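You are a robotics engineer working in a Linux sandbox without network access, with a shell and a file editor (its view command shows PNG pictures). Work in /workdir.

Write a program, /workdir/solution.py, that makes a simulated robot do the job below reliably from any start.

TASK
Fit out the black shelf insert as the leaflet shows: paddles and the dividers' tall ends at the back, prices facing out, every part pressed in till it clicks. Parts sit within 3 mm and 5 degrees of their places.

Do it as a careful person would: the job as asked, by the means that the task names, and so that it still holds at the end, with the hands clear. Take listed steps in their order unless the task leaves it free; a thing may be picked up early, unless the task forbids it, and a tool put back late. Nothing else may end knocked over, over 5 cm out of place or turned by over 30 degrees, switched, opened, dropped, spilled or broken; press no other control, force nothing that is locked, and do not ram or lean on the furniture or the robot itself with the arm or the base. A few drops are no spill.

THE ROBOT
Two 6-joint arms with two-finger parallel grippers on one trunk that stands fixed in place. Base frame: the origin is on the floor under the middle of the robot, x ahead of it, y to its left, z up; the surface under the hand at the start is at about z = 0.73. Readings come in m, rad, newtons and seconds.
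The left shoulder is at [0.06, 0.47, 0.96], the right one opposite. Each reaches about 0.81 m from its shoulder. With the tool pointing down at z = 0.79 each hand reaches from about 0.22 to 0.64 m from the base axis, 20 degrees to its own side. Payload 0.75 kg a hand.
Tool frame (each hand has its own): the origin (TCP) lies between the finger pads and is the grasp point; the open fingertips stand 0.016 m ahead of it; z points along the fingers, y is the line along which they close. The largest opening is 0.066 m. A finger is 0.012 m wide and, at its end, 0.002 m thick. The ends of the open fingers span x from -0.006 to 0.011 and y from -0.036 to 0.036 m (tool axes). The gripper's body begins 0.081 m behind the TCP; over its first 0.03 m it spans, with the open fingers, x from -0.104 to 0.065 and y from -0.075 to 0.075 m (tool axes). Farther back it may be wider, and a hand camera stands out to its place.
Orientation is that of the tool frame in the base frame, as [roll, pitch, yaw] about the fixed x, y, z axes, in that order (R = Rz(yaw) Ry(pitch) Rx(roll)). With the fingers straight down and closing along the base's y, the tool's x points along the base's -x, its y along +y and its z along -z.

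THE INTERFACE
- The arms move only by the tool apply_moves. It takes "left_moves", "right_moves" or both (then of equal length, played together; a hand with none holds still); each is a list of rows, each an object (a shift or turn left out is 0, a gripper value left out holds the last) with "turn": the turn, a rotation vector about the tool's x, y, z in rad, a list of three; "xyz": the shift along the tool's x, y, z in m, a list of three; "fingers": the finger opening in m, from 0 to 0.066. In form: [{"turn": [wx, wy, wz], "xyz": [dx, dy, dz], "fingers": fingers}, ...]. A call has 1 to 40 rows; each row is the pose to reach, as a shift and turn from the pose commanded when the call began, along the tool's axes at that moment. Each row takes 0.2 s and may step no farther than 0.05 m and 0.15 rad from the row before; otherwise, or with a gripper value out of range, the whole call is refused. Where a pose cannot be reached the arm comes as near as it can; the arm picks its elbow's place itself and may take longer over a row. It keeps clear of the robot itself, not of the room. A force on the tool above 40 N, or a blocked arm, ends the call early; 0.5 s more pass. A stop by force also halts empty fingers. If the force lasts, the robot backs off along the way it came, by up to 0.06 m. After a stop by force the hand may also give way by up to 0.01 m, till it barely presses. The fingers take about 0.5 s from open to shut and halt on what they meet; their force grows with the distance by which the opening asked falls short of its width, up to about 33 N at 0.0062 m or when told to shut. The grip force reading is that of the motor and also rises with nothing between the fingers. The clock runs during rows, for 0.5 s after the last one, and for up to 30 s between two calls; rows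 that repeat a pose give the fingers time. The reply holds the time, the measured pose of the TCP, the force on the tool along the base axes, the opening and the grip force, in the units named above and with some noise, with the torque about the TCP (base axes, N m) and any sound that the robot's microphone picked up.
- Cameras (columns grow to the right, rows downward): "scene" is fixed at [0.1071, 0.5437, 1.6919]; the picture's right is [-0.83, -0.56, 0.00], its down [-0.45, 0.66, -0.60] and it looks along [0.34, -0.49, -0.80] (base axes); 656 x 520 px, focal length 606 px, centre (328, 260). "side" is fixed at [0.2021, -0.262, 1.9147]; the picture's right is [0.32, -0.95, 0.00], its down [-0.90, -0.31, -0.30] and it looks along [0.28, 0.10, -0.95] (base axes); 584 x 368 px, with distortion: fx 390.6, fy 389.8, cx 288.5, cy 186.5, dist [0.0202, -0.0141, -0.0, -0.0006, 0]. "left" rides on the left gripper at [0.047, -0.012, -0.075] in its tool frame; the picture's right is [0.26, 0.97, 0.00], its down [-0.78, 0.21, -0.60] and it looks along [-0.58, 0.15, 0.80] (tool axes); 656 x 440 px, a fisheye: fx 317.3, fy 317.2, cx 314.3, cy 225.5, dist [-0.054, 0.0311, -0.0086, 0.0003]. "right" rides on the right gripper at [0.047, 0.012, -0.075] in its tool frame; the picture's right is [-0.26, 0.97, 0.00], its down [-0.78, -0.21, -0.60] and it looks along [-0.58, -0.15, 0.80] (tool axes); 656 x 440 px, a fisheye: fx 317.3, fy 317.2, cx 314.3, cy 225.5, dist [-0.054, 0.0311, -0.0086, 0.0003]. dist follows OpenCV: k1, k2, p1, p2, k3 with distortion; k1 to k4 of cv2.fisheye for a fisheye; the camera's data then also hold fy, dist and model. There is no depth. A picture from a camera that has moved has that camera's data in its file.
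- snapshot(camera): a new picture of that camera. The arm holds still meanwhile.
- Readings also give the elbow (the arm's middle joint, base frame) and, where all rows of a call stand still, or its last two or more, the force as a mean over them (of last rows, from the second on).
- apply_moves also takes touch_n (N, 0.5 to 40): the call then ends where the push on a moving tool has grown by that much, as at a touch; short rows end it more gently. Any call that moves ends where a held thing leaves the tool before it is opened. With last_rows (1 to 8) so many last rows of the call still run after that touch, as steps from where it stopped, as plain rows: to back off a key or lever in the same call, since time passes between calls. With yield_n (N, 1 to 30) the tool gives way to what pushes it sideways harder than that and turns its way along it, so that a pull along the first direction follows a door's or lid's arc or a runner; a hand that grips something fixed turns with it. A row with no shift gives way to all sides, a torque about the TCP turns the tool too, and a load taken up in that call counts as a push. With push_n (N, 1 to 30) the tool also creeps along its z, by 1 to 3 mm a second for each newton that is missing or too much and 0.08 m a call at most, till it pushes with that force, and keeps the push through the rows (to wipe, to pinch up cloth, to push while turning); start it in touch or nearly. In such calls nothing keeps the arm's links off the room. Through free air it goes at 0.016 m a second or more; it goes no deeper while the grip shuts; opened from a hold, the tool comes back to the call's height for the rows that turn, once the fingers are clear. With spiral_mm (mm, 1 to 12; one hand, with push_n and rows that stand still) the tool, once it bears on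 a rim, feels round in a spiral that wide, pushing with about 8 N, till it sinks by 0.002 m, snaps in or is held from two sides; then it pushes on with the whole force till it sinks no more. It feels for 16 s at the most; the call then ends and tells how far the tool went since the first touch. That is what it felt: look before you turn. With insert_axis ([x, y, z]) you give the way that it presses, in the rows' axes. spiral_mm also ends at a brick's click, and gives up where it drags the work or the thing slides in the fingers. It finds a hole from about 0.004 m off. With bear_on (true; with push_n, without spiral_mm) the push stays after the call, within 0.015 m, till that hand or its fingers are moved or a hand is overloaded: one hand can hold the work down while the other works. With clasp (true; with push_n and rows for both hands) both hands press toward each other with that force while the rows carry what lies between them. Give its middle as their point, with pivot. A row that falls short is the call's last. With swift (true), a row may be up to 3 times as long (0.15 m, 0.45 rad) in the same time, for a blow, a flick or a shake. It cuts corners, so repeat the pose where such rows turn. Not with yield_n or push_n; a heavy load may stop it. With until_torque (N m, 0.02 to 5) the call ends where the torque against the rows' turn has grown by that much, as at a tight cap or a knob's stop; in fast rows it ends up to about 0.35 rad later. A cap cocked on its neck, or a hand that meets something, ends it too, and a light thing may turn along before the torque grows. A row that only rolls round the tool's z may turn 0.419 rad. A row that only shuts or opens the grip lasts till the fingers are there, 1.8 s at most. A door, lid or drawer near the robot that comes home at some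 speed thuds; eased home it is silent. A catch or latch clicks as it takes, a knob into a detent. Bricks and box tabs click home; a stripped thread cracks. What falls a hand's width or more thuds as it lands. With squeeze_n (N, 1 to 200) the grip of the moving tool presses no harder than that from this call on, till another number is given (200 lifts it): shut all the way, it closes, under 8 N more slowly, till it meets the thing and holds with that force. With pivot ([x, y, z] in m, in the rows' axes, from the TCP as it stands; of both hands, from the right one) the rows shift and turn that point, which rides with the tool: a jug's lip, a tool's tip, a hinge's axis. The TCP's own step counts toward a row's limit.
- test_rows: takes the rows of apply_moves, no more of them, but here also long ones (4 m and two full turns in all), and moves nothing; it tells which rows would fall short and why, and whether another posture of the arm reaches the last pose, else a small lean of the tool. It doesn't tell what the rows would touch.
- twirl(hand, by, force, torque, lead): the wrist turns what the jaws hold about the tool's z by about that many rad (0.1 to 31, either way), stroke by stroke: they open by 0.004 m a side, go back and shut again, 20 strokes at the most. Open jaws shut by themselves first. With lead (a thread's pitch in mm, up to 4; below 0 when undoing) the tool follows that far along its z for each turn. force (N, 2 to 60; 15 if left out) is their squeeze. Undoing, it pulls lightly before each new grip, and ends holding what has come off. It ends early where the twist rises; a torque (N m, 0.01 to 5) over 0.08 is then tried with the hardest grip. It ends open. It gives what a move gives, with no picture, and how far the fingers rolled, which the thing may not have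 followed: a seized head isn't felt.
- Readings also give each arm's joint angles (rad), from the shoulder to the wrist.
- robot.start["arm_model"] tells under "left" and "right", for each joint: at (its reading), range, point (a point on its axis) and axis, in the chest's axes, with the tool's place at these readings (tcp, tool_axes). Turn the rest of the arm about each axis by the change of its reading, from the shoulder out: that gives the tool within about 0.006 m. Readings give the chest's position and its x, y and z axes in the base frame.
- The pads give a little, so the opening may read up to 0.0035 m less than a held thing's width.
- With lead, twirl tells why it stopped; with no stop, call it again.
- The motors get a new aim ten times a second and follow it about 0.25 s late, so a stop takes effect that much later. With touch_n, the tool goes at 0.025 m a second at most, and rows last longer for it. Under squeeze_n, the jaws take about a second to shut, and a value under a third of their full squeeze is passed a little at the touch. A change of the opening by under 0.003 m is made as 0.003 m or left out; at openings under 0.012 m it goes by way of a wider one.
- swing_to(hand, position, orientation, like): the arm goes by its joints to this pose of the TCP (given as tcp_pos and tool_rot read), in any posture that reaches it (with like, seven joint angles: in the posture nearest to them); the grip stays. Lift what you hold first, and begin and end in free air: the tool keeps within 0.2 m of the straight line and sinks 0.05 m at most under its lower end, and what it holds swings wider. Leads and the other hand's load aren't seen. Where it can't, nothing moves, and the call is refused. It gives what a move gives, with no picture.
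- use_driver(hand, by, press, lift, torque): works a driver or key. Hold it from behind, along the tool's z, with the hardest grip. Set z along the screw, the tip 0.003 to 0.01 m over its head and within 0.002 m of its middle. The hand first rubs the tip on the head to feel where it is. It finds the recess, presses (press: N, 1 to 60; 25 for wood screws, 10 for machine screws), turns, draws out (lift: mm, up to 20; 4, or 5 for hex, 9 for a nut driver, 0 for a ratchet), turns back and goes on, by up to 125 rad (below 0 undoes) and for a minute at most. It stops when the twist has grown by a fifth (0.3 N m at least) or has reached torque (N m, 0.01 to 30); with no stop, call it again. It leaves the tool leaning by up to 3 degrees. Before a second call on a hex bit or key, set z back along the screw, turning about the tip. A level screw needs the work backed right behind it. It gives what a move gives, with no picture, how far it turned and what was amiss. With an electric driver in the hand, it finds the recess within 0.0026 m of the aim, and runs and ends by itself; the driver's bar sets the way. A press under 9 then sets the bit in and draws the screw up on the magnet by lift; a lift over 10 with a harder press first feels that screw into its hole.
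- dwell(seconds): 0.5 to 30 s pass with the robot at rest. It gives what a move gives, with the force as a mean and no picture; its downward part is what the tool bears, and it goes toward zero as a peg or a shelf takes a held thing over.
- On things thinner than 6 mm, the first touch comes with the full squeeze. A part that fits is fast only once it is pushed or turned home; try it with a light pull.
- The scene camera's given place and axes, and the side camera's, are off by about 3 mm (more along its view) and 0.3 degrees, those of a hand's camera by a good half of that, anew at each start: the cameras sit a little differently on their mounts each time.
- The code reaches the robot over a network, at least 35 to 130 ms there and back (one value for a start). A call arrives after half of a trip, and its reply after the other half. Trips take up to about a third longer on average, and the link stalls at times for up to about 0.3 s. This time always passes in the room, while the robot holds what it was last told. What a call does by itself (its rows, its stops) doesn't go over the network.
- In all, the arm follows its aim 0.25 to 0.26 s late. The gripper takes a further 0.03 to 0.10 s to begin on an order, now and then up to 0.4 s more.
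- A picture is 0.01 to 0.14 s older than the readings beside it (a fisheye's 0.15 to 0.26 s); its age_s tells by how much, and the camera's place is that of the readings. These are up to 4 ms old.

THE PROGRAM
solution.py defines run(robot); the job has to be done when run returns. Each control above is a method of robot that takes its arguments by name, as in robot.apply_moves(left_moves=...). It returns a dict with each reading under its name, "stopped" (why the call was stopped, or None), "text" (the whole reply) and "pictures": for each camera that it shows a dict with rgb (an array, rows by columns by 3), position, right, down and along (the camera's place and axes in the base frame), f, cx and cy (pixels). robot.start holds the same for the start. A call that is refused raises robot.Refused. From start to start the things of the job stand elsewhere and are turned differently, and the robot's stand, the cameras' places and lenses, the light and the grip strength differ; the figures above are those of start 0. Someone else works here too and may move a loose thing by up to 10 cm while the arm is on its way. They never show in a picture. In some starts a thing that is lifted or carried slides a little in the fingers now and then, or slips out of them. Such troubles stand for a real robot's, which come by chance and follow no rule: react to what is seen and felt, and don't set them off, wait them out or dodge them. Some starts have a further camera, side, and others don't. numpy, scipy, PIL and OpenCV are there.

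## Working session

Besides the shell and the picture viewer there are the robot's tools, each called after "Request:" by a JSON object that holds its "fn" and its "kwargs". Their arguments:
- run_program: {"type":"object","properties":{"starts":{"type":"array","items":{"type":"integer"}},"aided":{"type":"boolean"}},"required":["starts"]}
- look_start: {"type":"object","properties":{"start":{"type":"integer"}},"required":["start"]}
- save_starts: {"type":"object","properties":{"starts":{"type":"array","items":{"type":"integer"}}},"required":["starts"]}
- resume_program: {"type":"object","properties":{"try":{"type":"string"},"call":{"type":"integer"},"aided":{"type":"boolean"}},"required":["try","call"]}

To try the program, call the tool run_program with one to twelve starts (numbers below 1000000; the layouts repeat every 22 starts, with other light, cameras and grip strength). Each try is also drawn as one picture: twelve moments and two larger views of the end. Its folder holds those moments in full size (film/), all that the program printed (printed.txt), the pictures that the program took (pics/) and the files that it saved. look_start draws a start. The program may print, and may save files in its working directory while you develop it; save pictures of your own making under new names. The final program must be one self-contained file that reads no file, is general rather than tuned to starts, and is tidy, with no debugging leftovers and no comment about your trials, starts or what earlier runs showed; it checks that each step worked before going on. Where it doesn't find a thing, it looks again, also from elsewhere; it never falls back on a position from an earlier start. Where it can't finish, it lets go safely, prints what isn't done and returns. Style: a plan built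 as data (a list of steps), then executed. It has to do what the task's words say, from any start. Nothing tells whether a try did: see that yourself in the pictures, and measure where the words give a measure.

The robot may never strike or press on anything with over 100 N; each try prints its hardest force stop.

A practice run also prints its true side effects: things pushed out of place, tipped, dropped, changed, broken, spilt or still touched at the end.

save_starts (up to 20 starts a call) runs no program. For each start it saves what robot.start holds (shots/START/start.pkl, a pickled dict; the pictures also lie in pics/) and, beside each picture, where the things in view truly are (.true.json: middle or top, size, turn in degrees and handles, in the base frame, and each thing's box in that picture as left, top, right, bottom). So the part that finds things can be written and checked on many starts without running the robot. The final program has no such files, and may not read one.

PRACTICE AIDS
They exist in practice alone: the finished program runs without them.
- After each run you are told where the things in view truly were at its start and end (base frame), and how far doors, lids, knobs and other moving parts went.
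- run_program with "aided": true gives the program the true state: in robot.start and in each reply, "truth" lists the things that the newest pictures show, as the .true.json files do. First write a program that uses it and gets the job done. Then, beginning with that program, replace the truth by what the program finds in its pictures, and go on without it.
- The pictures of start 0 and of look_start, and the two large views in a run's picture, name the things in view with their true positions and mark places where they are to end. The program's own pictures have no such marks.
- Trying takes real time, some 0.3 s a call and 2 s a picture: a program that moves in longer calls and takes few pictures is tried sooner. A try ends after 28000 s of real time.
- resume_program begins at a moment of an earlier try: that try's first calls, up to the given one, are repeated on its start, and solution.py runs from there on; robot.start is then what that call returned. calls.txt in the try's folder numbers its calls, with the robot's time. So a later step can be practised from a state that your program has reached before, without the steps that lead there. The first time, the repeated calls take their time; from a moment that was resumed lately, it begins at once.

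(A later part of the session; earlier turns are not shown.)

```bash
cd /workdir/dev/src; cat a_core.py b_shapes.py c_arm.py
```

```text
"""Fits out the shelf insert with tracks, dividers, front stops and lane tags, as the leaflet shows.

The arms calibrate themselves on the insert, the parts are found by matching their edges in the
hand cameras' pictures, and a planner chooses the grips and regrips that bring each to its seat.
Lengths are in m and angles in rad, except in the shape tables, which are in mm.
"""
import functools
import itertools
from collections import namedtuple

import cv2
import numpy as np
from scipy.linalg import block_diag
from scipy.optimize import least_squares
from scipy.sparse.csgraph import dijkstra
from scipy.spatial import ConvexHull
from scipy.spatial.transform import Rotation

MM = 0.001
DEG = np.pi / 180
X, Y, Z = range(3)
UP = np.array([0.0, 0.0, 1.0])


class Setback(Exception):
    """A step did not work as planned; it may be tried again after a new look."""


class Lost(Setback):
    """A part is not where it was thought to be."""

    def __init__(self, part):
        super().__init__(f'the {part.kind} is not where it was')
        self.part = part


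def trace(*what):
    pass


# ---------------------------------------------------------------- poses
# All of these also take stacks of poses.

def rot(axis, angle):
    angle = np.asarray(angle, float)
    i, j = (axis + 1) % 3, (axis + 2) % 3
    out = np.zeros(angle.shape + (3, 3))
    out[..., axis, axis] = 1
    out[..., i, i] = out[..., j, j] = np.cos(angle)
    out[..., j, i] = np.sin(angle)
    out[..., i, j] = -np.sin(angle)
    return out


def pose(rotation=np.eye(3), position=(0, 0, 0)):
    rotation, position = np.asarray(rotation, float), np.asarray(position, float)
    out = np.zeros(np.broadcast_shapes(rotation.shape[:-2], position.shape[:-1]) + (4, 4))
    out[..., :3, :3], out[..., :3, 3], out[..., 3, 3] = rotation, position, 1
    return out


def shift(position):
    return pose(position=position)


def inverse(frame):
    back = np.swapaxes(frame[..., :3, :3], -1, -2)
    return pose(back, -(back @ frame[..., :3, 3:])[..., 0])


def moved(frame, points):
    points = np.asarray(points, float)
    origin = frame[..., :3, 3] if points.ndim == 1 else frame[..., None, :3, 3]
    return points @ np.swapaxes(frame[..., :3, :3], -1, -2) + origin


def from_twist(twist):
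    """The pose for a rotation vector followed by a shift."""
    twist = np.asarray(twist, float)
    return pose(Rotation.from_rotvec(twist[..., :3]).as_matrix(), twist[..., 3:])


def to_twist(frame):
    return np.concatenate([Rotation.from_matrix(frame[..., :3, :3]).as_rotvec(), frame[..., :3, 3]], -1)


def length(vectors):
    return np.linalg.norm(vectors, axis=-1)


def unit(vectors):
    return vectors / (length(vectors)[..., None] + 1e-12)


def apart(first, second):
    """The distance and the angle between two poses."""
    twist = to_twist(inverse(first) @ second)
    return length(twist[..., 3:]), length(twist[..., :3])


# ---------------------------------------------------------------- kinematics
# Joints: waist, shoulder, elbow, forearm roll, wrist bend, tool roll. The wrist is only ever bent
# one way, so that each pose has one posture and no path crosses the wrist's singularity.

UPPER_ARM, FOREARM, HAND_LENGTH, ELBOW_SET = 0.30594, 0.3, 0.1997, 0.1974
JOINT_LOW = np.array([-1.9, -1.2, 0.52, -2.9, 0.2, -2.9])
JOINT_HIGH = np.array([1.9, 1.19, 2.9, 2.9, 2.08, 2.9])


def links(q):
    """Frames of upper arm, forearm and tool, seen from the shoulder; z runs along each."""
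    q = np.asarray(q, float)
    waist = rot(Z, q[..., 0])
    upper = waist @ rot(Y, q[..., 1] + ELBOW_SET)
    fore = waist @ rot(Y, q[..., 1] + q[..., 2]) @ rot(Z, q[..., 3])
    tool = fore @ rot(Y, q[..., 4]) @ rot(Z, q[..., 5])
    elbow = UPPER_ARM * upper[..., Z]
    return pose(upper), pose(fore, elbow), pose(tool, elbow + FOREARM * fore[..., Z] + HAND_LENGTH * tool[..., Z])


def posture(tool):
    """The joint angles for a tool pose seen from the shoulder; NaN where it is out of reach."""
    wrist = tool[..., :3, 3] - HAND_LENGTH * tool[..., :3, Z]
    with np.errstate(invalid='ignore'):
        bend = np.arccos(((wrist ** 2).sum(-1) - UPPER_ARM ** 2 - FOREARM ** 2) / (2 * UPPER_ARM * FOREARM))
    waist = np.arctan2(wrist[..., Y], wrist[..., X])
    lean = (np.arctan2(length(wrist[..., :2]), wrist[..., Z])
            - np.arctan2(FOREARM * np.sin(bend), UPPER_ARM + FOREARM * np.cos(bend)))
    rest = rot(Y, -lean - bend) @ rot(Z, -waist) @ tool[..., :3, :3]
    return np.stack([waist, lean - ELBOW_SET, bend + ELBOW_SET, np.arctan2(rest[..., 1, 2], rest[..., 0, 2]),
                     np.arccos(np.clip(rest[..., 2, 2], -1, 1)), np.arctan2(rest[..., 2, 1], -rest[..., 2, 0])], -1)


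def joint_room(q):
    """How far the nearest joint is from the end of its usable range; negative beyond it."""
    return np.nan_to_num(np.minimum(q - JOINT_LOW, JOINT_HIGH - q).min(-1), nan=-1.0)


def joint_lines(q):
    """The direction of each joint's axis and a point on it."""
    upper, fore, tool = links(q)
    wrist = moved(fore, [0, 0, FOREARM])
    axes = [UP, upper[:3, Y], upper[:3, Y], fore[:3, Z], fore[:3, Y], tool[:3, Z]]
    return np.array(axes), np.array([np.zeros(3), np.zeros(3), fore[:3, 3], wrist, wrist, wrist])


def joint_torques(q, point, force):
    axes, points = joint_lines(q)
    return (axes * np.cross(point - points, force)).sum(1)


def weight_torques(q):
    upper, fore, tool = links(q)
    masses = [(0.8, moved(upper, [0, 0, 0.214]), 2), (0.73, moved(fore, [0, 0, 0.189]), 4),
              (0.71, moved(tool, [-0.02, 0, -0.104]), 6)]
    return sum(joint_torques(q, centre, -9.81 * mass * UP) * (np.arange(6) < carriers)
               for mass, centre, carriers in masses)
# ---------------------------------------------------------------- shapes

def box(xs, ys, zs):
    return np.array(list(itertools.product(xs, ys, zs)), float)


def prism(axis, ends, outline):
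    return np.array([np.insert(np.array(corner, float), axis, end) for end in ends for corner in outline])


class Shape:
    """A union of convex solids, each given by its corners in mm; shades tell paints apart."""

    def __init__(self, solids, shades=None, step=3):
        self.solids = [np.asarray(solid, float) * MM for solid in solids]
        self.shades = np.zeros(len(solids)) if shades is None else np.array(shades)
        faces = [np.unique(ConvexHull(solid).equations.round(7) + 0.0, axis=0) for solid in self.solids]
        most = max(map(len, faces))
        self.planes = np.array([face[np.minimum(np.arange(most), len(face) - 1)] for face in faces])
        self.corners = np.vstack(self.solids)
        self.low, self.high = self.corners.min(0), self.corners.max(0)
        self.middle = (self.low + self.high) / 2
        points, tangents = [], []
        for solid, face in zip(self.solids, faces):
            touching = np.abs(solid @ face[:, :3].T + face[:, 3]) < 1e-6
            for i, j in itertools.combinations(range(len(solid)), 2):
                if (touching[i] & touching[j]).sum() >= 2:
                    count = max(1, round(length(solid[j] - solid[i]) / (step * MM)))
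                    points += list(solid[i] + np.outer((np.arange(count) + 0.5) / count, solid[j] - solid[i]))
                    tangents += [unit(solid[j] - solid[i])] * count
        outside = self.distance(np.array(points)) > -1e-5
        self.points, self.tangents = np.array(points)[outside], np.array(tangents)[outside]

    def distance(self, points, limit=1.0):
        """A lower bound of the points' distance from the shape; it is close where below the limit."""
        flat = np.ascontiguousarray(points.reshape(-1, 3).T)
        out = np.maximum(self.low[:, None] - flat, flat - self.high[:, None]).max(0)
        near = np.nonzero(out < limit)[0]
        for some in np.array_split(near, len(near) // 2000 + 1):
            out[some] = np.maximum(out[some], (self.planes[..., :3] @ flat[:, some] + self.planes[..., 3:]).max(1).min(0))
        return out.reshape(points.shape[:-1])

    def cast(self, eye, rays):
        """Where rays first meet the shape: the range, the face's normal and its shade."""
        height = self.planes[..., :3] @ eye + self.planes[..., 3]
        slope = self.planes[..., :3] @ rays.T
        crossing = -height[..., None] / np.where(slope == 0, 1e-12, slope)
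        entries = np.where(slope < 0, crossing, -np.inf)
        enter, leave = entries.max(1), np.where(slope >= 0, crossing, np.inf).min(1)
        enter = np.where((enter < leave) & (enter > 0), enter, 9.0)
        each, solid = np.arange(len(rays)), enter.argmin(0)
        return enter[solid, each], self.planes[solid, entries[solid, :, each].argmax(1), :3], self.shades[solid]

    def skin(self, step):
        """Points all over the surface, about this many mm apart."""
        points = [self.corners]
        for solid in self.solids:
            for a, b, c in solid[ConvexHull(solid).simplices]:
                count = int(max(length(b - a), length(c - a), length(c - b)) / (0.5 * step * MM)) + 1
                i, j = np.triu_indices(count + 1)
                points.append(a + np.outer(i, b - a) / count + np.outer(j - i, c - a) / count)
        points = np.vstack(points)
        points = points[self.distance(points) > -1e-5]
        return points[np.unique(np.floor(points / (step * MM)), axis=0, return_index=True)[1]]

    def resting(self, down):
        """The pose, with its middle over the origin, in which it lies on the side that is nearest to down."""
        faces = ConvexHull(self.corners).equations
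        face = faces[(faces[:, :3] @ down).argmax()]
        turn = Rotation.align_vectors([-UP], [face[:3]])[0].as_matrix()
        return pose(turn, np.r_[-(turn @ self.middle)[:2], -face[3]])


class Thing:
    """Something in the room. Its x points to its back, y to its left and z up from its underside."""

    def __init__(self, kind, frame, shape=None):
        self.kind, self.frame, self.shape = kind, frame, shape or SHAPES[kind]
        self.colour, self.seated = None, False

    @property
    def middle(self):
        return moved(self.frame, self.shape.middle)

    def distance(self, points, limit=1.0):
        return self.shape.distance(moved(inverse(self.frame), points), limit)

    def cast(self, eye, rays):
        return self.shape.cast(moved(inverse(self.frame), eye), rays @ self.frame[:3, :3])


LANES = (70, 0, -70)
DIVIDER_LINES = (105, 35, -35, -105)
STOP_ROW, TAG_ROW = -90.5, -121
INSERT_HEIGHT = 22
RACK_SLOTS, RACK_FLOOR = (88, 0, -88), 8
LEAFLET_LEAN = 30 * DEG
LEAFLET_LANES, LEAFLET_TAG_ROW = (-95, -127, -159), 25


def insert_shape():
    def ridge(middle, width, eaves, top, flat):
        return [(middle + side * half / 2, z) for side in (-1, 1) for half, z in ((width, 0), (width, eaves), (flat, top))]

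    def wall(inner, side, width, flat):
        return [(inner, 0), (inner, 4), (inner + side * (width - flat), 7), (inner + side * width, 7), (inner + side * width, 0)]

    ribs = []
    for side in (-1, 1):
        ribs.append(prism(Y, (-125, 125), ridge(side * 78.5, 6, 5, 8, 2.3)))
        ribs.append(prism(X, (53, 77.5), ridge(side * 117.5, 4, 4.4, 7, 1.7)))
        ribs.append(ribs[-1] * [-1, 1, 1])
        for lane in LANES:
            ribs.append(prism(X, (53, 77.5), ridge(lane + side * 22.5, 4, 4.4, 7, 1.7)))
            ribs.append(ribs[-1] * [-1, 1, 1])
            ribs.append(prism(X, (-99.5, -78.5), wall(lane + side * 20.5, side, 4, 2.3)))
            ribs.append(prism(X, (-128, -114), wall(lane + side * 29.5, side, 3, 1.5)))
            ribs.append(prism(Y, (lane - 29.5, lane + 29.5), wall(TAG_ROW + side * 4, side, 3, 1.5)))
    ribs += [prism(Y, (lane - 24.5, lane + 24.5), wall(-99.5, -1, 4, 2.3)) for lane in LANES]
    return Shape([box((-128.4, 80.5), (-125, 125), (-INSERT_HEIGHT, 0))] + ribs, [0.4] + [1.2] * len(ribs), step=5)


def leaflet_shape():
    def paint(layer, outline):
        return prism(X, (-0.05 * layer, 1), outline)

    def patch(layer, ys, zs):
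        return paint(layer, list(itertools.product(ys, zs)))

    solids = [box((0, 3), (-210, 210), (0, 305)), patch(1, (-185, -70), (21, 117)),
              paint(1, [(193, 206), (168, 237), (107, 217), (105, 205), (132, 183)])]
    solids += [patch(2, (lane - 20.5, lane - 11.5), (46, 115)) for lane in LEAFLET_LANES + (-63,)]
    return Shape([solid @ rot(Y, LEAFLET_LEAN).T for solid in solids], [0, 1, 1] + [0] * 4, step=8)


GUSSET = [(46, 1), (69, 1), (69, 27), (48, 46), (46, 46)]
SHAPES = {
    'insert': insert_shape(),
    'brackets': Shape([box((x - 12, x + 12), (-148, 148), (-INSERT_HEIGHT, -17)) for x in (-90, 50)]),
    'leaflet': leaflet_shape(),
    'rack': Shape([box((-22, 22), (-125, 125), (0, RACK_FLOOR))]
                  + [box((-8, 8), (slot - 33.5, slot + 33.5), (1, 18)) for slot in RACK_SLOTS], step=5),
    'track': Shape([box((-75, 75), (-20, 20), (0, 6)), box((42, 47), (-19, 19), (1, 58)),
                    prism(Y, (8.5, 10.5), GUSSET), prism(Y, (-10.5, -8.5), GUSSET)]),
    'divider': Shape([box((-75, 75), (-10, 10), (0, 4)),
                      prism(Y, (-2, 2), [(-75, 1), (75, 1), (75, 60), (-30, 60), (-75, 30)])]),
    'stop': Shape([box((-8.5, 8.5), (-20, 20), (0, 8)), box((-1.5, 1.5), (-29, 29), (8, 52))], step=2),
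    'tag': Shape([box((-3.5, 3.5), (-29, 29), (0, 38))], step=2),
}

# The hand, in the tool's frame. A finger's sections are z, x from and to, and y from and to, counted from its pad.
FINGER_SECTIONS = [(16, -3.5, 10, 0, 2.5), (-20, -17, 17, 2, 19.5), (-42, -26, 25, 4, 26), (-55, -27, 28, 4, 27),
                   (-74, -22, 22, 4, 27)]
FINGER = np.vstack([box(section[1:3], section[3:], section[:1]) for section in FINGER_SECTIONS])
FINGERTIP, PAD = np.array([[3.2, 0, 16], [3.2, 0, 10]]) * MM
PALM = [np.vstack([box((-22, 18), (-76, 76), (-110, -72)), box((-35, 28), (-30, 30), (-110, -72))]),
        box((-115, -58), (-24, 24), (-142, -88)), box((-60, -25), (-15, 15), (-140, -105)),
        box((25, 65), (-24, 24), (-96, -71)), box((-30, 30), (-30, 30), (-205, -110))]
LINKS = [Shape([box((-45, 30), (-35, 35), (0, 330))]), Shape([box((-32, 32), (-36, 36), (-20, 255))])]
FINGER_SKIN = Shape([FINGER]).skin(4)
FINGER_SKIN = np.vstack([FINGER_SKIN[FINGER_SKIN[:, Z] > -0.02], [p for p in Shape([FINGER]).skin(8) if p[Z] < -0.018]])
PALM_SKIN = Shape(PALM).skin(14)
LINK_SKINS = [link.skin(35) for link in LINKS]
HAND_MARGINS = np.r_[np.tile(np.interp(FINGER_SKIN[:, Z], [-0.05, 0.005], [4, 0.7]), 2), np.full(len(PALM_SKIN), 7)] * MM


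def hand_skin(gap):
    finger = FINGER_SKIN + [0, gap / 2, 0]
    return np.vstack([finger, finger * [1, -1, 1], PALM_SKIN])


@functools.lru_cache(None)
def hand_shape(gap_mm):
    finger = FINGER + [0, gap_mm / 2, 0]
    return Shape([finger, finger * [1, -1, 1]] + PALM, step=50)
# ---------------------------------------------------------------- arm control

SHOULDER = np.array([0.06, 0.47, 0.96])
OPEN = 0.066
STIFFNESS = np.array([60.0, 265.0, 400.0, 78.0, 110.0, 15.0])
RUN_IN = np.array([5, 8, 14, 20, 20, 20]) * 1e-3
FAST = 0.21

Held = namedtuple('Held', 'part grip place')  # the grip as planned, and the part's true place in the tool's frame


class Lag:
    """How far a joint rests from its aim, by sag and friction; it is learnt while the arm moves."""

    START = np.array([[0, 0, -2.5, 0], [0, 3.5, -7, -1.8], [0, 2.5, -5, -0.6],
                      [0, 13, -2.5, 0], [0, 8, -4, 0], [0, 0, -2, 0]]) * 1e-3
    DOUBT = np.array([[1, 0, 2, 0], [3, 1, 4, 0.8], [2, 1, 3, 1], [1, 5, 2, 2], [1, 8, 2, 2], [1, 10, 2, 2]]) * 1e-3
    SCATTER = 2e-3

    def __init__(self):
        self.weights = self.START.copy()
        self.spread = np.array([np.diag(doubt ** 2) for doubt in self.DOUBT])

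    @staticmethod
    def terms(q, way):
        load = weight_torques(q)
        return np.stack([np.ones(6), load, way, way * np.abs(load)], 1)

    def __call__(self, q, way):
        return (self.weights * self.terms(q, way)).sum(1)

    def learn(self, q, way, seen, joints):
        terms, miss = self.terms(q, way), seen - self(q, way)
        for j in np.nonzero(joints)[0]:
            reach = self.spread[j] @ terms[j]
            gain = reach / (terms[j] @ reach + self.SCATTER ** 2 + miss[j] ** 2 / 4)
            self.weights[j] += gain * miss[j]
            self.spread[j] -= np.outer(gain, reach)


class Arm:
    """One arm. Its postures q are true joint angles: the readings plus the calibrated offsets."""

    def __init__(self, robot, name):
        self.robot, self.name = robot, name
        self.side = 1 if name == 'left' else -1
        self.shoulder = shift(SHOULDER * [1, self.side, 1])
        self.base, self.offset = self.shoulder, np.zeros(6)
        self.camera = self.given_camera = None
        self.lag = Lag()
        self.held = None
        self.clicks = 0
        self.take(robot.start)
        self.aim, self.astray = self.reading.copy(), False

    def take(self, reply):
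        rotation = Rotation.from_euler('xyz', reply[self.name + '_tool_rot']).as_matrix()
        self.read_tool = pose(rotation, reply[self.name + '_tcp_pos'])
        self.reading = posture(inverse(self.shoulder) @ self.read_tool)
        self.gap = reply[self.name + '_finger_gap']
        self.force = np.array(reply[self.name + '_ft_force'])
        self.clicks += any(sound in str(reply.get('heard')) for sound in ('snap', 'click'))
        if self.held:
            self.held.part.frame = self.tool() @ self.held.place

    @property
    def q(self):
        return self.reading + self.offset

    def tool(self, q=None):
        return self.base @ links(self.q if q is None else q)[2]

    def solve(self, tool):
        return posture(inverse(self.base) @ tool)

    def skin(self, q, gap=None):
        """Points on the hand, then on the two links, in these postures."""
        upper, fore, tool = (self.base @ frame for frame in links(q))
        return np.concatenate([moved(tool, hand_skin(self.gap if gap is None else gap)),
                               moved(upper, LINK_SKINS[0]), moved(fore, LINK_SKINS[1])], -2)

    def load(self):
        """Points on the held part, in the tool's frame."""
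        return self.held and moved(self.held.place, self.held.part.shape.points[::2])

    def bodies(self, q=None, gap=None):
        frames = [self.base @ frame for frame in links(self.q if q is None else q)]
        shapes = LINKS + [hand_shape(round((self.gap if gap is None else gap) / MM))]
        return [Thing('arm', frame, shape) for frame, shape in zip(frames, shapes)]

    def aim_for(self, q, way=np.zeros(6)):
        """The aim that brings the joints to q when they turn this way; with no way, that rests them there."""
        return q - self.offset - self.lag(q, way)

    def rows(self, aims, speeds):
        """Cuts a line through joint aims into rows, within what a row may step."""
        aims, speeds = np.array([self.aim] + list(aims)), np.array(speeds)
        tools = links(np.linspace(aims[:-1], aims[1:], 9))[2]
        distance, angle = (8 * step.reshape(8, -1).max(0)
                           for step in apart(tools[:-1].reshape(-1, 4, 4), tools[1:].reshape(-1, 4, 4)))
        angle = np.maximum(angle, np.abs(np.diff(aims, axis=0)).max(1))
        times = np.cumsum(np.r_[0, np.maximum(distance / (0.2 * speeds), angle / np.minimum(1.2 * speeds, 0.13)) + 1e-9])
        ticks = np.linspace(0, times[-1], int(times[-1]) + 2)[1:]
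        return [np.array([np.interp(tick, times, joint) for joint in aims.T]) for tick in ticks]

    def play(self, rows, fingers=None):
        while rows:
            twists = to_twist(inverse(links(self.aim)[2]) @ links(np.array(rows[:40]))[2])
            count = int(np.cumprod(length(twists[:, :3]) < 2.8).sum())
            moves = [{'turn': twist[:3].tolist(), 'xyz': twist[3:].tolist()} for twist in twists[:count]]
            if fingers is not None:
                moves[0]['fingers'] = float(fingers)
            reply = self.robot.apply_moves(**{self.name + '_moves': moves})
            self.take(reply)
            if reply['stopped']:
                self.aim, self.astray = self.aim_for(self.q), True
                raise Setback(f'the {self.name} arm was stopped: {reply["stopped"]}')
            self.aim, rows = rows[count - 1], rows[count:]

    def go(self, path, speed, fingers=None, free=True):
        """Follows a path of postures and rests at its end. Speed is one number or one for each leg."""
        here, aims, speeds, run = self.q, [], [], np.zeros(6)
        for q, pace in zip(path, np.broadcast_to(speed, len(path))):
            way = np.sign(q - here)
            aims += [self.aim_for(here, way), self.aim_for(q, way)]
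            speeds += [FAST, pace]
            run, here = run * (np.sign(run) == way) + q - here, q
        rows = self.rows(aims, speeds)
        rest = self.aim_for(here)
        self.play(rows + [rows[-1]] * 3 + [(rows[-1] + rest) / 2, rest], fingers)
        if free:
            self.lag.learn(here, way, self.reading - rows[-1], np.abs(run) > RUN_IN)

    def line(self, tool, start=None):
        """The postures along a straight move of the tool."""
        start = self.tool() if start is None else start
        twist = to_twist(inverse(start) @ tool)
        shares = np.linspace(0, 1, int(length(twist[3:]) / 0.012 + length(twist[:3]) / 0.1) + 2)[1:]
        return self.solve(start @ from_twist(np.outer(shares, twist)))

    def slide(self, tool, speed=0.05, fingers=None, free=True):
        path = self.line(tool)
        if joint_room(path).min() < -0.12:
            raise Setback(f'the {self.name} arm cannot reach that')
        self.go(path, speed, fingers, free)

    def swing(self, q):
        """Goes to a posture by the joints, which also makes the aim known again after a stop."""
        self.aim, self.astray = self.aim_for(q), False
        tool = self.shoulder @ links(self.aim)[2]
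        like = np.insert(self.aim * np.where([1, 0, 0, 1, 0, 1], -self.side, 1), 2, 0)
        self.take(self.robot.swing_to(hand=self.name, position=tool[:3, 3].tolist(), like=like.tolist(),
                                      orientation=Rotation.from_matrix(tool[:3, :3]).as_euler('xyz').tolist()))

    def grip(self, opening):
        self.play([self.aim] * 2, opening)

    def relax(self):
        """Stops pressing on whatever it touches."""
        self.play(self.rows([self.aim_for(self.q)], [0.1]))

    def press(self, force):
        """Pushes straight down at the fingertips with about this force."""
        q = self.q
        torques = joint_torques(q, moved(links(q)[2], PAD), -force * UP)
        pushed = self.aim_for(q, np.sign(torques) * [0, 1, 1, 0, 0, 0]) + torques / STIFFNESS
        self.play(self.rows([pushed], [0.025]) + [pushed] * 2)
```

```bash
cd /workdir/dev/src; cat d_vision.py e_find.py
```

```text
# ---------------------------------------------------------------- seeing

IMAGE_CIRCLE = 1.0
ARM_DOT_SIZES = np.r_[np.tile(np.where(FINGER_SKIN[:, Z] > -0.02, 3.2, 6), 2), np.full(len(PALM_SKIN), 12),
                      np.full(sum(map(len, LINK_SKINS)), 30)] * MM
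CAMERA_DOUBT = np.array([0.003] * 3 + [0.0006] * 3)
FIXED_CAMERA_DOUBT = np.array([0.006] * 3 + [0.004] * 3)
UNCALIBRATED_DOUBT = np.array([0.06] * 3 + [0.015] * 3)

Edges = namedtuple('Edges', 'points pixels normals contrast')


def sample(image, pixels, how=cv2.INTER_LINEAR):
    """The image's values at these pixels; zero outside it."""
    flat = np.clip(pixels, -9, 9999).reshape(-1, 2).astype(np.float32)
    rows = np.resize(flat, (len(flat) // 1000 + 1, 1000, 2))
    values = cv2.remap(image, rows, None, how).reshape((-1,) + image.shape[2:])
    return values[:len(flat)].reshape(pixels.shape[:-1] + image.shape[2:])


def edge_field(image):
    """The edges' directions as doubled angles, each with a strength that levels off at one."""
    gx, gy = (np.atleast_3d(cv2.Sobel(image, cv2.CV_32F, *order)) / 8 for order in ((1, 0), (0, 1)))
    xx, yy, xy = (gx * gx).mean(2), (gy * gy).mean(2), (gx * gy).mean(2)
    return np.dstack([xx - yy, 2 * xy]) / (xx + yy + 2.0 ** 2)[..., None]


class View:
    """A picture with its camera's pose, how sure that pose is, and where the arms stand in the way."""

    def __init__(self, picture, frame, doubt, arms, owner=None):
        self.rgb, self.frame = picture['rgb'], frame
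        self.certainty = np.diag(doubt ** -2.0)
        self.focal = np.array([picture['f'], picture.get('fy', picture['f'])])
        self.centre = np.array([picture['cx'], picture['cy']])
        self.fisheye = picture.get('model') == 'fisheye'
        self.bend = picture.get('dist', np.zeros(5))
        self.image = cv2.GaussianBlur(16 * np.sqrt(self.rgb.astype(np.float32)), (0, 0), 0.7)
        self.fields = {}
        self.sight = self.sight_past(arms, owner)

    def sight_past(self, arms, owner):
        """For each pixel, how far one sees before an arm is in the way."""
        sight = np.full(self.rgb.shape[:2], 5, np.float32)
        fingers = 2 * len(FINGER_SKIN)
        dots = [np.c_[arm.skin(arm.q), ARM_DOT_SIZES][len(HAND_MARGINS) * (arm is owner):] for arm in arms]
        for *point, size in sorted(np.vstack(dots), key=lambda dot: -length(dot[:3] - self.frame[:3, 3])):
            local = (point - self.frame[:3, 3]) @ self.frame[:3, :3]
            if local[Z] > 0.45 * length(local):
                cv2.circle(sight, self.lens(local).round().astype(int), round(self.focal[0] * size / length(local)),
                           float(length(local)), -1)
        if owner:
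            for finger in np.split(moved(inverse(self.frame), owner.skin(owner.q)[:fingers]), 2):
                outline = cv2.convexHull(self.lens(finger[finger[:, Z] > 0.012]).round().astype(np.int32))
                cv2.fillConvexPoly(sight, outline, 0)
                cv2.polylines(sight, [outline], True, 0, 12)
            rows, columns = np.indices(sight.shape)
            sight[np.hypot(columns - self.centre[0], rows - self.centre[1]) > IMAGE_CIRCLE * self.focal[0]] = 0
        sight[:5] = sight[-5:] = sight[:, :5] = sight[:, -5:] = 0
        return sight

    def lens(self, local):
        k = self.bend
        if self.fisheye:
            radius = np.hypot(local[..., X], local[..., Y]) + 1e-12
            angle = np.minimum(np.arctan2(radius, local[..., Z]), 1.5)
            square = angle * angle
            scale = angle * (1 + square * (k[0] + square * (k[1] + square * (k[2] + square * k[3])))) / radius
            return local[..., :2] * scale[..., None] * self.focal + self.centre
        flat = np.clip(local[..., :2] / np.maximum(local[..., Z:], 1e-3), -1.3, 1.3)
        square = (flat * flat).sum(-1, keepdims=True)
        scale = 1 + square * (k[0] + square * (k[1] + square * k[4])) + 2 * (flat * [k[3], k[2]]).sum(-1, keepdims=True)
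        return (flat * scale + square * [k[3], k[2]]) * self.focal + self.centre

    def project(self, points):
        return self.lens(moved(inverse(self.frame), points))

    def shows(self, points, others=()):
        eye = self.frame[:3, 3]
        ranges = length(points - eye)
        shown = sample(self.sight, self.project(points), cv2.INTER_NEAREST) > ranges + 0.002
        return shown & unhidden(eye, points, others)

    def field(self, blur):
        if blur not in self.fields:
            self.fields[blur] = cv2.GaussianBlur(edge_field(self.image) * (self.sight > 0)[..., None], (0, 0), blur)
        return self.fields[blur]

    def edges(self, thing, others=(), most=500):
        """The points of the thing's edges that this view shows, and which way the brightness rises across them."""
        shape = thing.shape
        picked = np.nonzero(self.shows(moved(thing.frame, shape.points), [o for o in others if o is not thing]))[0]
        picked = picked[np.random.default_rng(0).permutation(len(picked))[:2 * most]]
        points, tangents = shape.points[picked], shape.tangents[picked]
        eye = moved(inverse(thing.frame), self.frame[:3, 3])
        rays = unit(points - eye)
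        across = np.cross(rays, tangents)
        (range_a, normal_a, shade_a), (range_b, normal_b, shade_b) = (
            shape.cast(eye, rays + side * 1.5e-4 * unit(across)) for side in (-1, 1))
        visible = np.abs(np.minimum(range_a, range_b) - length(points - eye)) < 0.0012
        smooth = (np.abs(range_a - range_b) < 0.002) & ((normal_a * normal_b).sum(1) > 0.99) & (shade_a == shade_b)
        keep = np.nonzero(visible & ~smooth & (length(across) > 0.3))[0][:most]
        pixels, ahead, beside = (self.project(moved(thing.frame, (points + 1e-4 * step)[keep]))
                                 for step in (0, tangents, unit(across)))
        normals = unit(ahead - pixels)[:, ::-1] * [-1, 1]
        normals *= np.sign((normals * (beside - pixels)).sum(1))[:, None]
        contrast = np.where(range_b > 8, 2, shade_b * normal_b[:, Z]) - np.where(range_a > 8, 2, shade_a * normal_a[:, Z])
        return Edges(points[keep], pixels, normals, contrast[keep] * (thing.kind == 'insert'))

    def nearest_edges(self, edges, reach):
        """How many pixels off each point the picture's edge lies, and how clear that edge is."""
        steps = np.arange(-reach - 1, reach + 1.01, 0.5)
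        line = edges.pixels[:, None] + steps[:, None] * edges.normals[:, None]
        along = 1.5 * edges.normals[:, None, ::-1] * [1, -1]
        profile = sum(sample(self.image, line + side * along) for side in (-1, 0, 1)) / 3
        slope = profile[:, 2:] - profile[:, :-2]
        strength = np.sqrt((slope * slope).mean(2)) * (edges.contrast[:, None] * slope.sum(2) >= 0)
        before, here, after = strength[:, :-2], strength[:, 1:-1], strength[:, 2:]
        merit = ((here >= before) & (here > after) & (here > 1.5)) * np.sqrt(np.minimum(here, 20))
        merit = merit * np.exp(-0.5 * (steps[2:-2] / (0.6 * reach)) ** 2)
        best = np.arange(len(merit)), merit.argmax(1)
        before, here, after = before[best], here[best], after[best]
        offsets = steps[2:-2][best[1]] + 0.25 * (before - after) / np.minimum(before - 2 * here + after, -1e-6)
        return offsets * (merit[best] > 0), (merit[best] > 0) * np.minimum(here / 5, 1)

    def pixel_rates(self, points, normals):
        """How the points move across their edges with a turn and shift in the camera's frame."""
        local = moved(inverse(self.frame), points)
        pixels = self.lens(local)
        rates = np.stack([((self.lens(local + 1e-5 * axis) - pixels) * normals).sum(1) / 1e-5 for axis in np.eye(3)], 1)
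        return np.hstack([np.cross(local, rates), rates])


def picture_frame(picture):
    axes = np.array([picture['right'], picture['down'], picture['along']]).T
    return pose(Rotation.from_matrix(axes).as_matrix(), picture['position'])


def unhidden(eye, points, things):
    clear, ranges = np.ones(len(points), bool), length(points - eye)
    rays = unit(points - eye)
    for thing in things:
        passing = clear & (length(np.cross(rays, thing.middle - eye)) < length(thing.shape.high - thing.shape.middle))
        if passing.any():
            clear[passing] = thing.cast(eye, rays[passing])[0] > ranges[passing] - 0.001
    return clear


def carry(frame):
    """The matrix that takes a turn and shift given in this frame into the frame it stands in."""
    turn = frame[:3, :3]
    return np.block([[turn, np.zeros((3, 3))], [np.cross(frame[:3, 3], turn.T).T, turn]])


def search(thing, views, others, changes, blur):
    """Gives the thing that one of these changes of pose with which its edges match the pictures best."""
    frames, scores = changes @ thing.frame, 0
    for view in views:
        edges = view.edges(thing, others, most=int(np.clip(6e5 / len(frames), 40, 200)))
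        nx, ny = edges.normals.T
        found = sample(view.field(blur), view.lens(moved(inverse(view.frame) @ frames, edges.points)))
        scores = scores + (found * np.stack([nx * nx - ny * ny, 2 * nx * ny], 1)).sum((1, 2))
    thing.frame = frames[np.argmax(scores)]


def changes_about(frame, **ranges):
    """A grid of changes of pose in this frame's axes; each range is a half width and a step."""
    axes = [np.arange(-round(half / step), round(half / step) + 1) * step
            for half, step in (ranges.get(name, (0, 1)) for name in ('roll', 'pitch', 'yaw', 'x', 'y', 'z'))]
    return frame @ from_twist(np.stack(np.meshgrid(*axes), -1).reshape(-1, 6)) @ inverse(frame)


def align(thing, views, others, frame, doubt, expected=None, reaches=(5, 5, 3, 3, 2, 2)):
    """Fits the thing's edges to the pictures, and lets each camera give a little as well.

    The pose is held to the expected one by the doubt, a turn and shift in the given frame.
    Returns the cameras' fitted poses and how much the pictures tell about each.
    """
    expected = thing.frame if expected is None else expected
    state = np.zeros((len(views) + 1, 6))
    state[0] = to_twist(inverse(frame) @ thing.frame @ inverse(expected) @ frame)
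    cameras = [view.frame for view in views]
    prior = block_diag(np.diag(np.asarray(doubt) ** -2.0), *[view.certainty for view in views])
    for reach in reaches:
        rates, offsets, weights = [], [], []
        for i, view in enumerate(views):
            view.frame = cameras[i] @ from_twist(state[i + 1])
            edges = view.edges(thing, others)
            offset, clearness = view.nearest_edges(edges, reach)
            rate = np.zeros((len(offset),) + state.shape)
            rate[:, i + 1] = -view.pixel_rates(moved(thing.frame, edges.points), edges.normals)
            rate[:, 0] = -rate[:, i + 1] @ carry(inverse(view.frame) @ frame)
            view.frame = cameras[i]
            rates.append(rate.reshape(len(offset), state.size))
            offsets.append(offset)
            weights.append(clearness * min(1.0, 100 / (len(offset) + 1)))
        rates, offsets, weights = np.vstack(rates), np.concatenate(offsets), np.concatenate(weights)
        step = np.zeros(state.size)
        for _ in range(4):
            weighted = rates.T * (weights / (1 + ((offsets - rates @ step) / (0.3 * reach)) ** 2))
            step = np.linalg.solve(weighted @ rates + prior, weighted @ offsets - prior @ state.ravel())
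        state += step.reshape(state.shape)
        thing.frame = frame @ from_twist(state[0]) @ inverse(frame) @ expected
    told = (weighted @ rates).reshape(state.shape * 2)
    return [(camera @ from_twist(state[i + 1]), told[i + 1, :, i + 1]) for i, camera in enumerate(cameras)]


def agreement(thing, views, others):
    """The share of the thing's visible edge points that the pictures bear out, and their number."""
    found, count = 0.0, 0
    for view in views:
        edges = view.edges(thing, others)
        nx, ny = edges.normals.T
        offsets, clearness = view.nearest_edges(edges, 3)
        field = sample(view.field(0.8), edges.pixels + offsets[:, None] * edges.normals)
        along = (unit(field) * np.stack([nx * nx - ny * ny, 2 * nx * ny], 1)).sum(1) > 0.7
        found += (np.sqrt(clearness) * along * np.clip(2.2 - np.abs(offsets), 0, 1)).sum()
        count += len(offsets)
    return found / (count + 10), count


def pin(view, insert, others):
    """Corrects the view's pose by the insert, as far as it shows."""
    if len(view.edges(insert, others).points) > 40:
        (view.frame, told), = align(Thing('insert', insert.frame), [view], [o for o in others if o is not insert],
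                                    insert.frame, [1e-6] * 6, reaches=(4, 3, 2, 2))
        view.certainty = view.certainty + told
# ---------------------------------------------------------------- finding things in pictures

DOWNS = {'track': [(0, 0, -1), (0, 1, 0.1), (0, -1, 0.1), (-0.4, 0, 1)], 'divider': [(0, 0, -1), (0, 1, 0.3), (0, -1, 0.3)],
         'stop': [(0, 0, -1), (1, 0, 0.3), (-1, 0, 0.3)], 'tag': [(0, 0, -1), (1, 0, 0), (-1, 0, 0)], 'rack': [(0, 0, -1)]}
RESTS = {kind: [SHAPES[kind].resting(down) for down in downs] for kind, downs in DOWNS.items()}
COLOURS = ('pale', 'dark', 'red', 'brown', 'yellow', 'green', 'blue')
PAINTS = {'track': ['blue'], 'divider': ['pale'], 'stop': ['pale'], 'tag': ['red', 'yellow', 'green'], 'rack': ['brown']}
LYING_DOUBT = [0.035, 0.035, 0.3, 0.02, 0.02, 0.002]
CELL, LEVEL = 0.003, 0.004


def balanced(view, points):
    """The view's red, green and blue at these points, as shares of its white."""
    bright = view.rgb[view.sight > 1][::7].astype(np.float32)
    white = np.median(bright[bright.min(1) >= np.percentile(bright.min(1), 70)], 0)
    return (sample(view.rgb, view.project(points)) / white).astype(np.float32)


def colours(view, points):
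    """The index in COLOURS of what the view shows at these points."""
    rgb = balanced(view, points)
    hue, saturation, value = cv2.cvtColor(rgb.reshape(-1, 1, 3), cv2.COLOR_RGB2HSV).reshape(-1, 3).T
    tint = np.array([2, 3, 4, 5, 6, 2])[np.digitize(hue, [15, 39, 75, 175, 290])]
    plain = (saturation < 0.3) | (saturation * value < 0.08)
    return np.where(plain, value < 0.42, tint).reshape(points.shape[:-1])


def colour_shares(views, points, others=()):
    seen = np.concatenate([colours(view, points)[view.shows(points, others)] for view in views])
    return dict(zip(COLOURS, np.bincount(seen, minlength=len(COLOURS)) / max(len(seen), 1)))


def best_views(thing, views, others, count):
    """The views that show most of the thing, and largest."""
    points = moved(thing.frame, thing.shape.points[::len(thing.shape.points) // 40])
    others = [other for other in others if other is not thing]
    worth = np.array([view.shows(points, others).mean() ** 2 * view.focal[0] / length(thing.middle - view.frame[:3, 3])
                      for view in views])
    return [views[i] for i in np.argsort(-worth)[:count] if worth[i] > 0.15 * worth.max()]


def level_at(thing):
    """A level frame at the thing's middle."""
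    return shift(thing.middle)


class Sweep:
    """The edges and colours that the views agree on, level by level above a patch of the table."""

    def __init__(self, views, low, high, table):
        counts = np.ceil((np.asarray(high) - low) / CELL).astype(int)
        self.corner = np.r_[low, table]
        cells = np.dstack(list(np.indices(counts) + 0.5) + [np.zeros(counts)]) * CELL + self.corner
        self.cells, self.edges = cells, np.zeros((16, 2, *counts), np.float32)
        self.paints = np.zeros((len(COLOURS), *counts), np.float32)
        weights = np.full((16, 1, *counts), 0.6, np.float32)
        for view in views:
            grey = cv2.GaussianBlur(view.image.min(2), (0, 0), 0.5)
            for level in range(16):
                points = cells + level * LEVEL * UP
                pixels, ranges = view.project(points).astype(np.float32), length(points - view.frame[:3, 3])
                weight = (sample(view.sight, pixels, cv2.INTER_NEAREST) > ranges) / (1 + (ranges / view.focal[0] / 0.0013) ** 2)
                weight = cv2.erode(np.float32(weight), None)
                field = edge_field(cv2.remap(grey, cv2.resize(pixels, None, fx=2, fy=2), None, cv2.INTER_LINEAR))
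                self.edges[level] += np.moveaxis(cv2.resize(field, counts[::-1], interpolation=cv2.INTER_AREA), 2, 0) * weight
                weights[level] += weight
                if level == 2:
                    self.paints += (colours(view, points) == np.arange(len(COLOURS))[:, None, None]) * weight
        self.edges /= weights
        self.paints /= weights[2]

    def guesses(self, kind, rest, allowed, count):
        """The likeliest poses of a thing that rests this way, with its middle over an allowed cell."""
        shape, pad = SHAPES[kind], 46
        points, tangents = moved(rest, shape.points), shape.tangents @ rest[:3, :3].T
        skyward = [shape.cast(moved(inverse(rest), eye), unit(points - eye) @ rest[:3, :3])[0] > length(points - eye) - 0.001
                   for eye in np.array([[0.2, 0.1, 0.4], [-0.1, 0.2, 0.4], [-0.2, -0.1, 0.4], [0.1, -0.2, 0.4]])]
        weights = np.mean(skyward, 0) * (np.abs(tangents[:, Z]) < 0.6)
        picked = np.nonzero(weights > 0.3)[0]
        picked = picked[np.linspace(0, len(picked) - 1, 70).astype(int)]
        points, tangents, weights = points[picked], tangents[picked], weights[picked] / weights[picked].sum()
        levels = np.clip(np.round(points[:, Z] / LEVEL).astype(int), 0, 15)
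        edges = np.pad(self.edges, [(0, 0), (0, 0), (pad, pad), (pad, pad)])
        rows, columns = allowed.shape
        yaws = np.arange(0, 360, 4 if length(shape.high - shape.low) > 0.1 else 8) * DEG
        scores = np.zeros((len(yaws), rows, columns), np.float32)
        for yaw, score in zip(yaws, scores):
            starts = np.round((points @ rot(Z, yaw).T)[:, :2] / CELL).astype(int) + pad
            angles = 2 * (yaw + np.arctan2(tangents[:, Y], tangents[:, X]))
            for (i, j), level, angle, weight in zip(starts, levels, angles, weights):
                patch = edges[level, :, i:i + rows, j:j + columns]
                score += float(weight * np.cos(angle)) * patch[0] - float(weight * np.sin(angle)) * patch[1]
        scores *= allowed
        found = []
        for _ in range(count):
            k, i, j = np.unravel_index(scores.argmax(), scores.shape)
            if scores[k, i, j] < 0.06:
                break
            found.append((scores[k, i, j], pose(rot(Z, yaws[k]), self.cells[i, j]) @ rest))
            scores[np.cos(yaws - yaws[k]) > 0.7, max(i - 7, 0):i + 8, max(j - 7, 0):j + 8] = 0
        return found


def overlap(first, second):
    """Whether two things would stand in each other."""
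    return any(a.distance(moved(b.frame, b.shape.points), 0.0).min() < -0.0013
               and (a.distance(moved(b.frame, b.shape.points), 0.0015) < 0.0015).sum() > 12
               for a, b in ((first, second), (second, first)))


def painted_right(thing, views, others):
    """Whether the thing has its kind's colour in the pictures; a tag's colour is noted."""
    inside = thing.shape.points[::4]
    inside = inside + 0.003 * unit(thing.shape.middle - inside)
    shares = colour_shares(views, moved(thing.frame, inside), [other for other in others if other is not thing])
    colour = max(PAINTS[thing.kind], key=shares.get)
    if thing.kind == 'tag':
        thing.colour = colour
    return shares[colour] > (0.8 if colour == 'pale' else 0.3)


def detect(kind, count, sweep, views, known):
    """Up to so many things of this kind among the known ones."""
    paint = sum(sweep.paints[COLOURS.index(colour)] for colour in PAINTS[kind])
    allowed = paint > 0.3 if 'pale' in PAINTS[kind] else cv2.dilate(np.uint8(paint > 0.3), np.ones((15, 15))) > 0
    for thing in known:
        allowed &= thing.distance(sweep.cells + 0.01 * UP, 0.01) > 0.005
    guesses = [guess for rest in RESTS[kind][:2 if kind in ('stop', 'tag') else None] for guess in sweep.guesses(kind, rest, allowed, 4 * count + 4)]
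    candidates = []
    for score, frame in sorted(guesses, key=lambda guess: -guess[0])[:8 * count + 10]:
        thing = Thing(kind, frame)
        near = best_views(thing, views, known, 4)
        if near and not any(overlap(thing, other) for other in known):
            search(thing, near, known, changes_about(level_at(thing), yaw=(6 * DEG, 2 * DEG), x=(0.006, 0.002), y=(0.006, 0.002)), 1.2)
            align(thing, near, known, level_at(thing), LYING_DOUBT, reaches=(3, 3, 2, 2))
            share, seen = agreement(thing, near, known)
            thing.share=(round(float(score),2),round(float(share),2),seen)
            if seen > 60 and painted_right(thing, near, known):
                candidates.append((share + score, share, thing))
    found = []
    for _, share, thing in sorted(candidates, key=lambda candidate: -candidate[0]):
        if share > 0.4 and len(found) < count and not any(overlap(thing, other) for other in found + known):
            found.append(thing)
    print(kind,[c[2].share[:2]+(c[2] in found,) for c in sorted(candidates, key=lambda candidate: -candidate[0])[:12]])
    return found


def still_there(thing, views, others):
    """Whether the views bear a known thing out, or do not show it; its pose is corrected by them."""
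    near = best_views(thing, views, others, 4)
    if not near or agreement(thing, near, others)[1] < 60:
        return True
    align(thing, near, others, level_at(thing), LYING_DOUBT, reaches=(3, 3, 2, 2))
    return agreement(thing, near, others)[0] > 0.45


def racked_tags(rack, views, known):
    """The tags that stand in the rack's slots."""
    found = []
    for slot in RACK_SLOTS:
        tag = Thing('tag', rack.frame @ shift(np.array([0, slot, RACK_FLOOR]) * MM))
        near = best_views(tag, views, known, 4)
        if near:
            align(tag, near, known, tag.frame, [0.02, 0.05, 0.05, 0.002, 0.002, 0.002], reaches=(4, 3, 2, 2))
            if agreement(tag, near, known)[0] > 0.35 and painted_right(tag, near, known):
                found.append(tag)
    return found


def face_label(tag, views, others):
    """Turns the tag's frame round if its price label shows on the side that is taken for its back."""
    plain = []
    for side in (-1, 1):
        face = np.array([(3.6 * side, y, z) for y in range(-18, 19, 3) for z in range(15, 27, 2)]) * MM
        facing = [view for view in views if unit(moved(inverse(tag.frame), view.frame[:3, 3]))[X] * side > 0.3]
        shares = colour_shares(facing, moved(tag.frame, face), others) if facing else {}
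        plain.append(shares[tag.colour] if sum(shares.values()) else 0.6)
    if plain[0] > plain[1]:
        tag.frame = tag.frame @ pose(rot(Z, np.pi))


def find_leaflet(views, insert, table):
    """The leaflet, which stands behind the insert and faces the robot; None if the views do not show it."""
    leaflet = Thing('leaflet', pose(position=[0.14, 0, table - insert.frame[Z, 3]]))
    leaflet.frame = insert.frame @ leaflet.frame
    near = best_views(leaflet, views, [insert], 4)
    search(leaflet, near, [insert], changes_about(leaflet.frame, yaw=(20 * DEG, 4 * DEG), x=(0.06, 0.006), y=(0.2, 0.006)), 3)
    near = best_views(leaflet, views, [insert], 5)
    search(leaflet, near, [insert], changes_about(leaflet.frame, yaw=(5 * DEG, DEG), x=(0.012, 0.002), y=(0.012, 0.002)), 1.2)
    align(leaflet, near, [insert], leaflet.frame, [0.005, 0.02, 0.1, 0.02, 0.02, 0.003])
    print('leaflet',agreement(leaflet, near, [insert]),to_twist(leaflet.frame))
    return leaflet if agreement(leaflet, near, [insert])[0] > 0.35 else None


def read_tag_order(leaflet, views, others):
    """The tags' colours from the left lane to the right, as the leaflet's view from above has them; None if unclear."""
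    redness = []
    for lane in LEAFLET_LANES:
        bar = np.array([(-0.5, lane + y, LEAFLET_TAG_ROW + z) for y in range(-9, 10, 3) for z in np.arange(-3, 3.1)])
        points = moved(leaflet.frame, bar @ rot(Y, LEAFLET_LEAN).T * MM)
        seen = np.vstack([balanced(view, points)[view.shows(points, others)] for view in views])
        if len(seen) < len(points):
            return None
        red, green, blue = seen[np.ptp(seen, axis=1) >= np.percentile(np.ptp(seen, axis=1), 70)].mean(0)
        redness.append(np.arctan2(red - green, (red + green) / 2 - blue))
    print('redness', np.round(redness, 2))
    if np.diff(np.sort(redness)).min() < 0.3:
        return None
    return [PAINTS['tag'][rank] for rank in np.argsort(np.argsort(redness)[::-1])]
```

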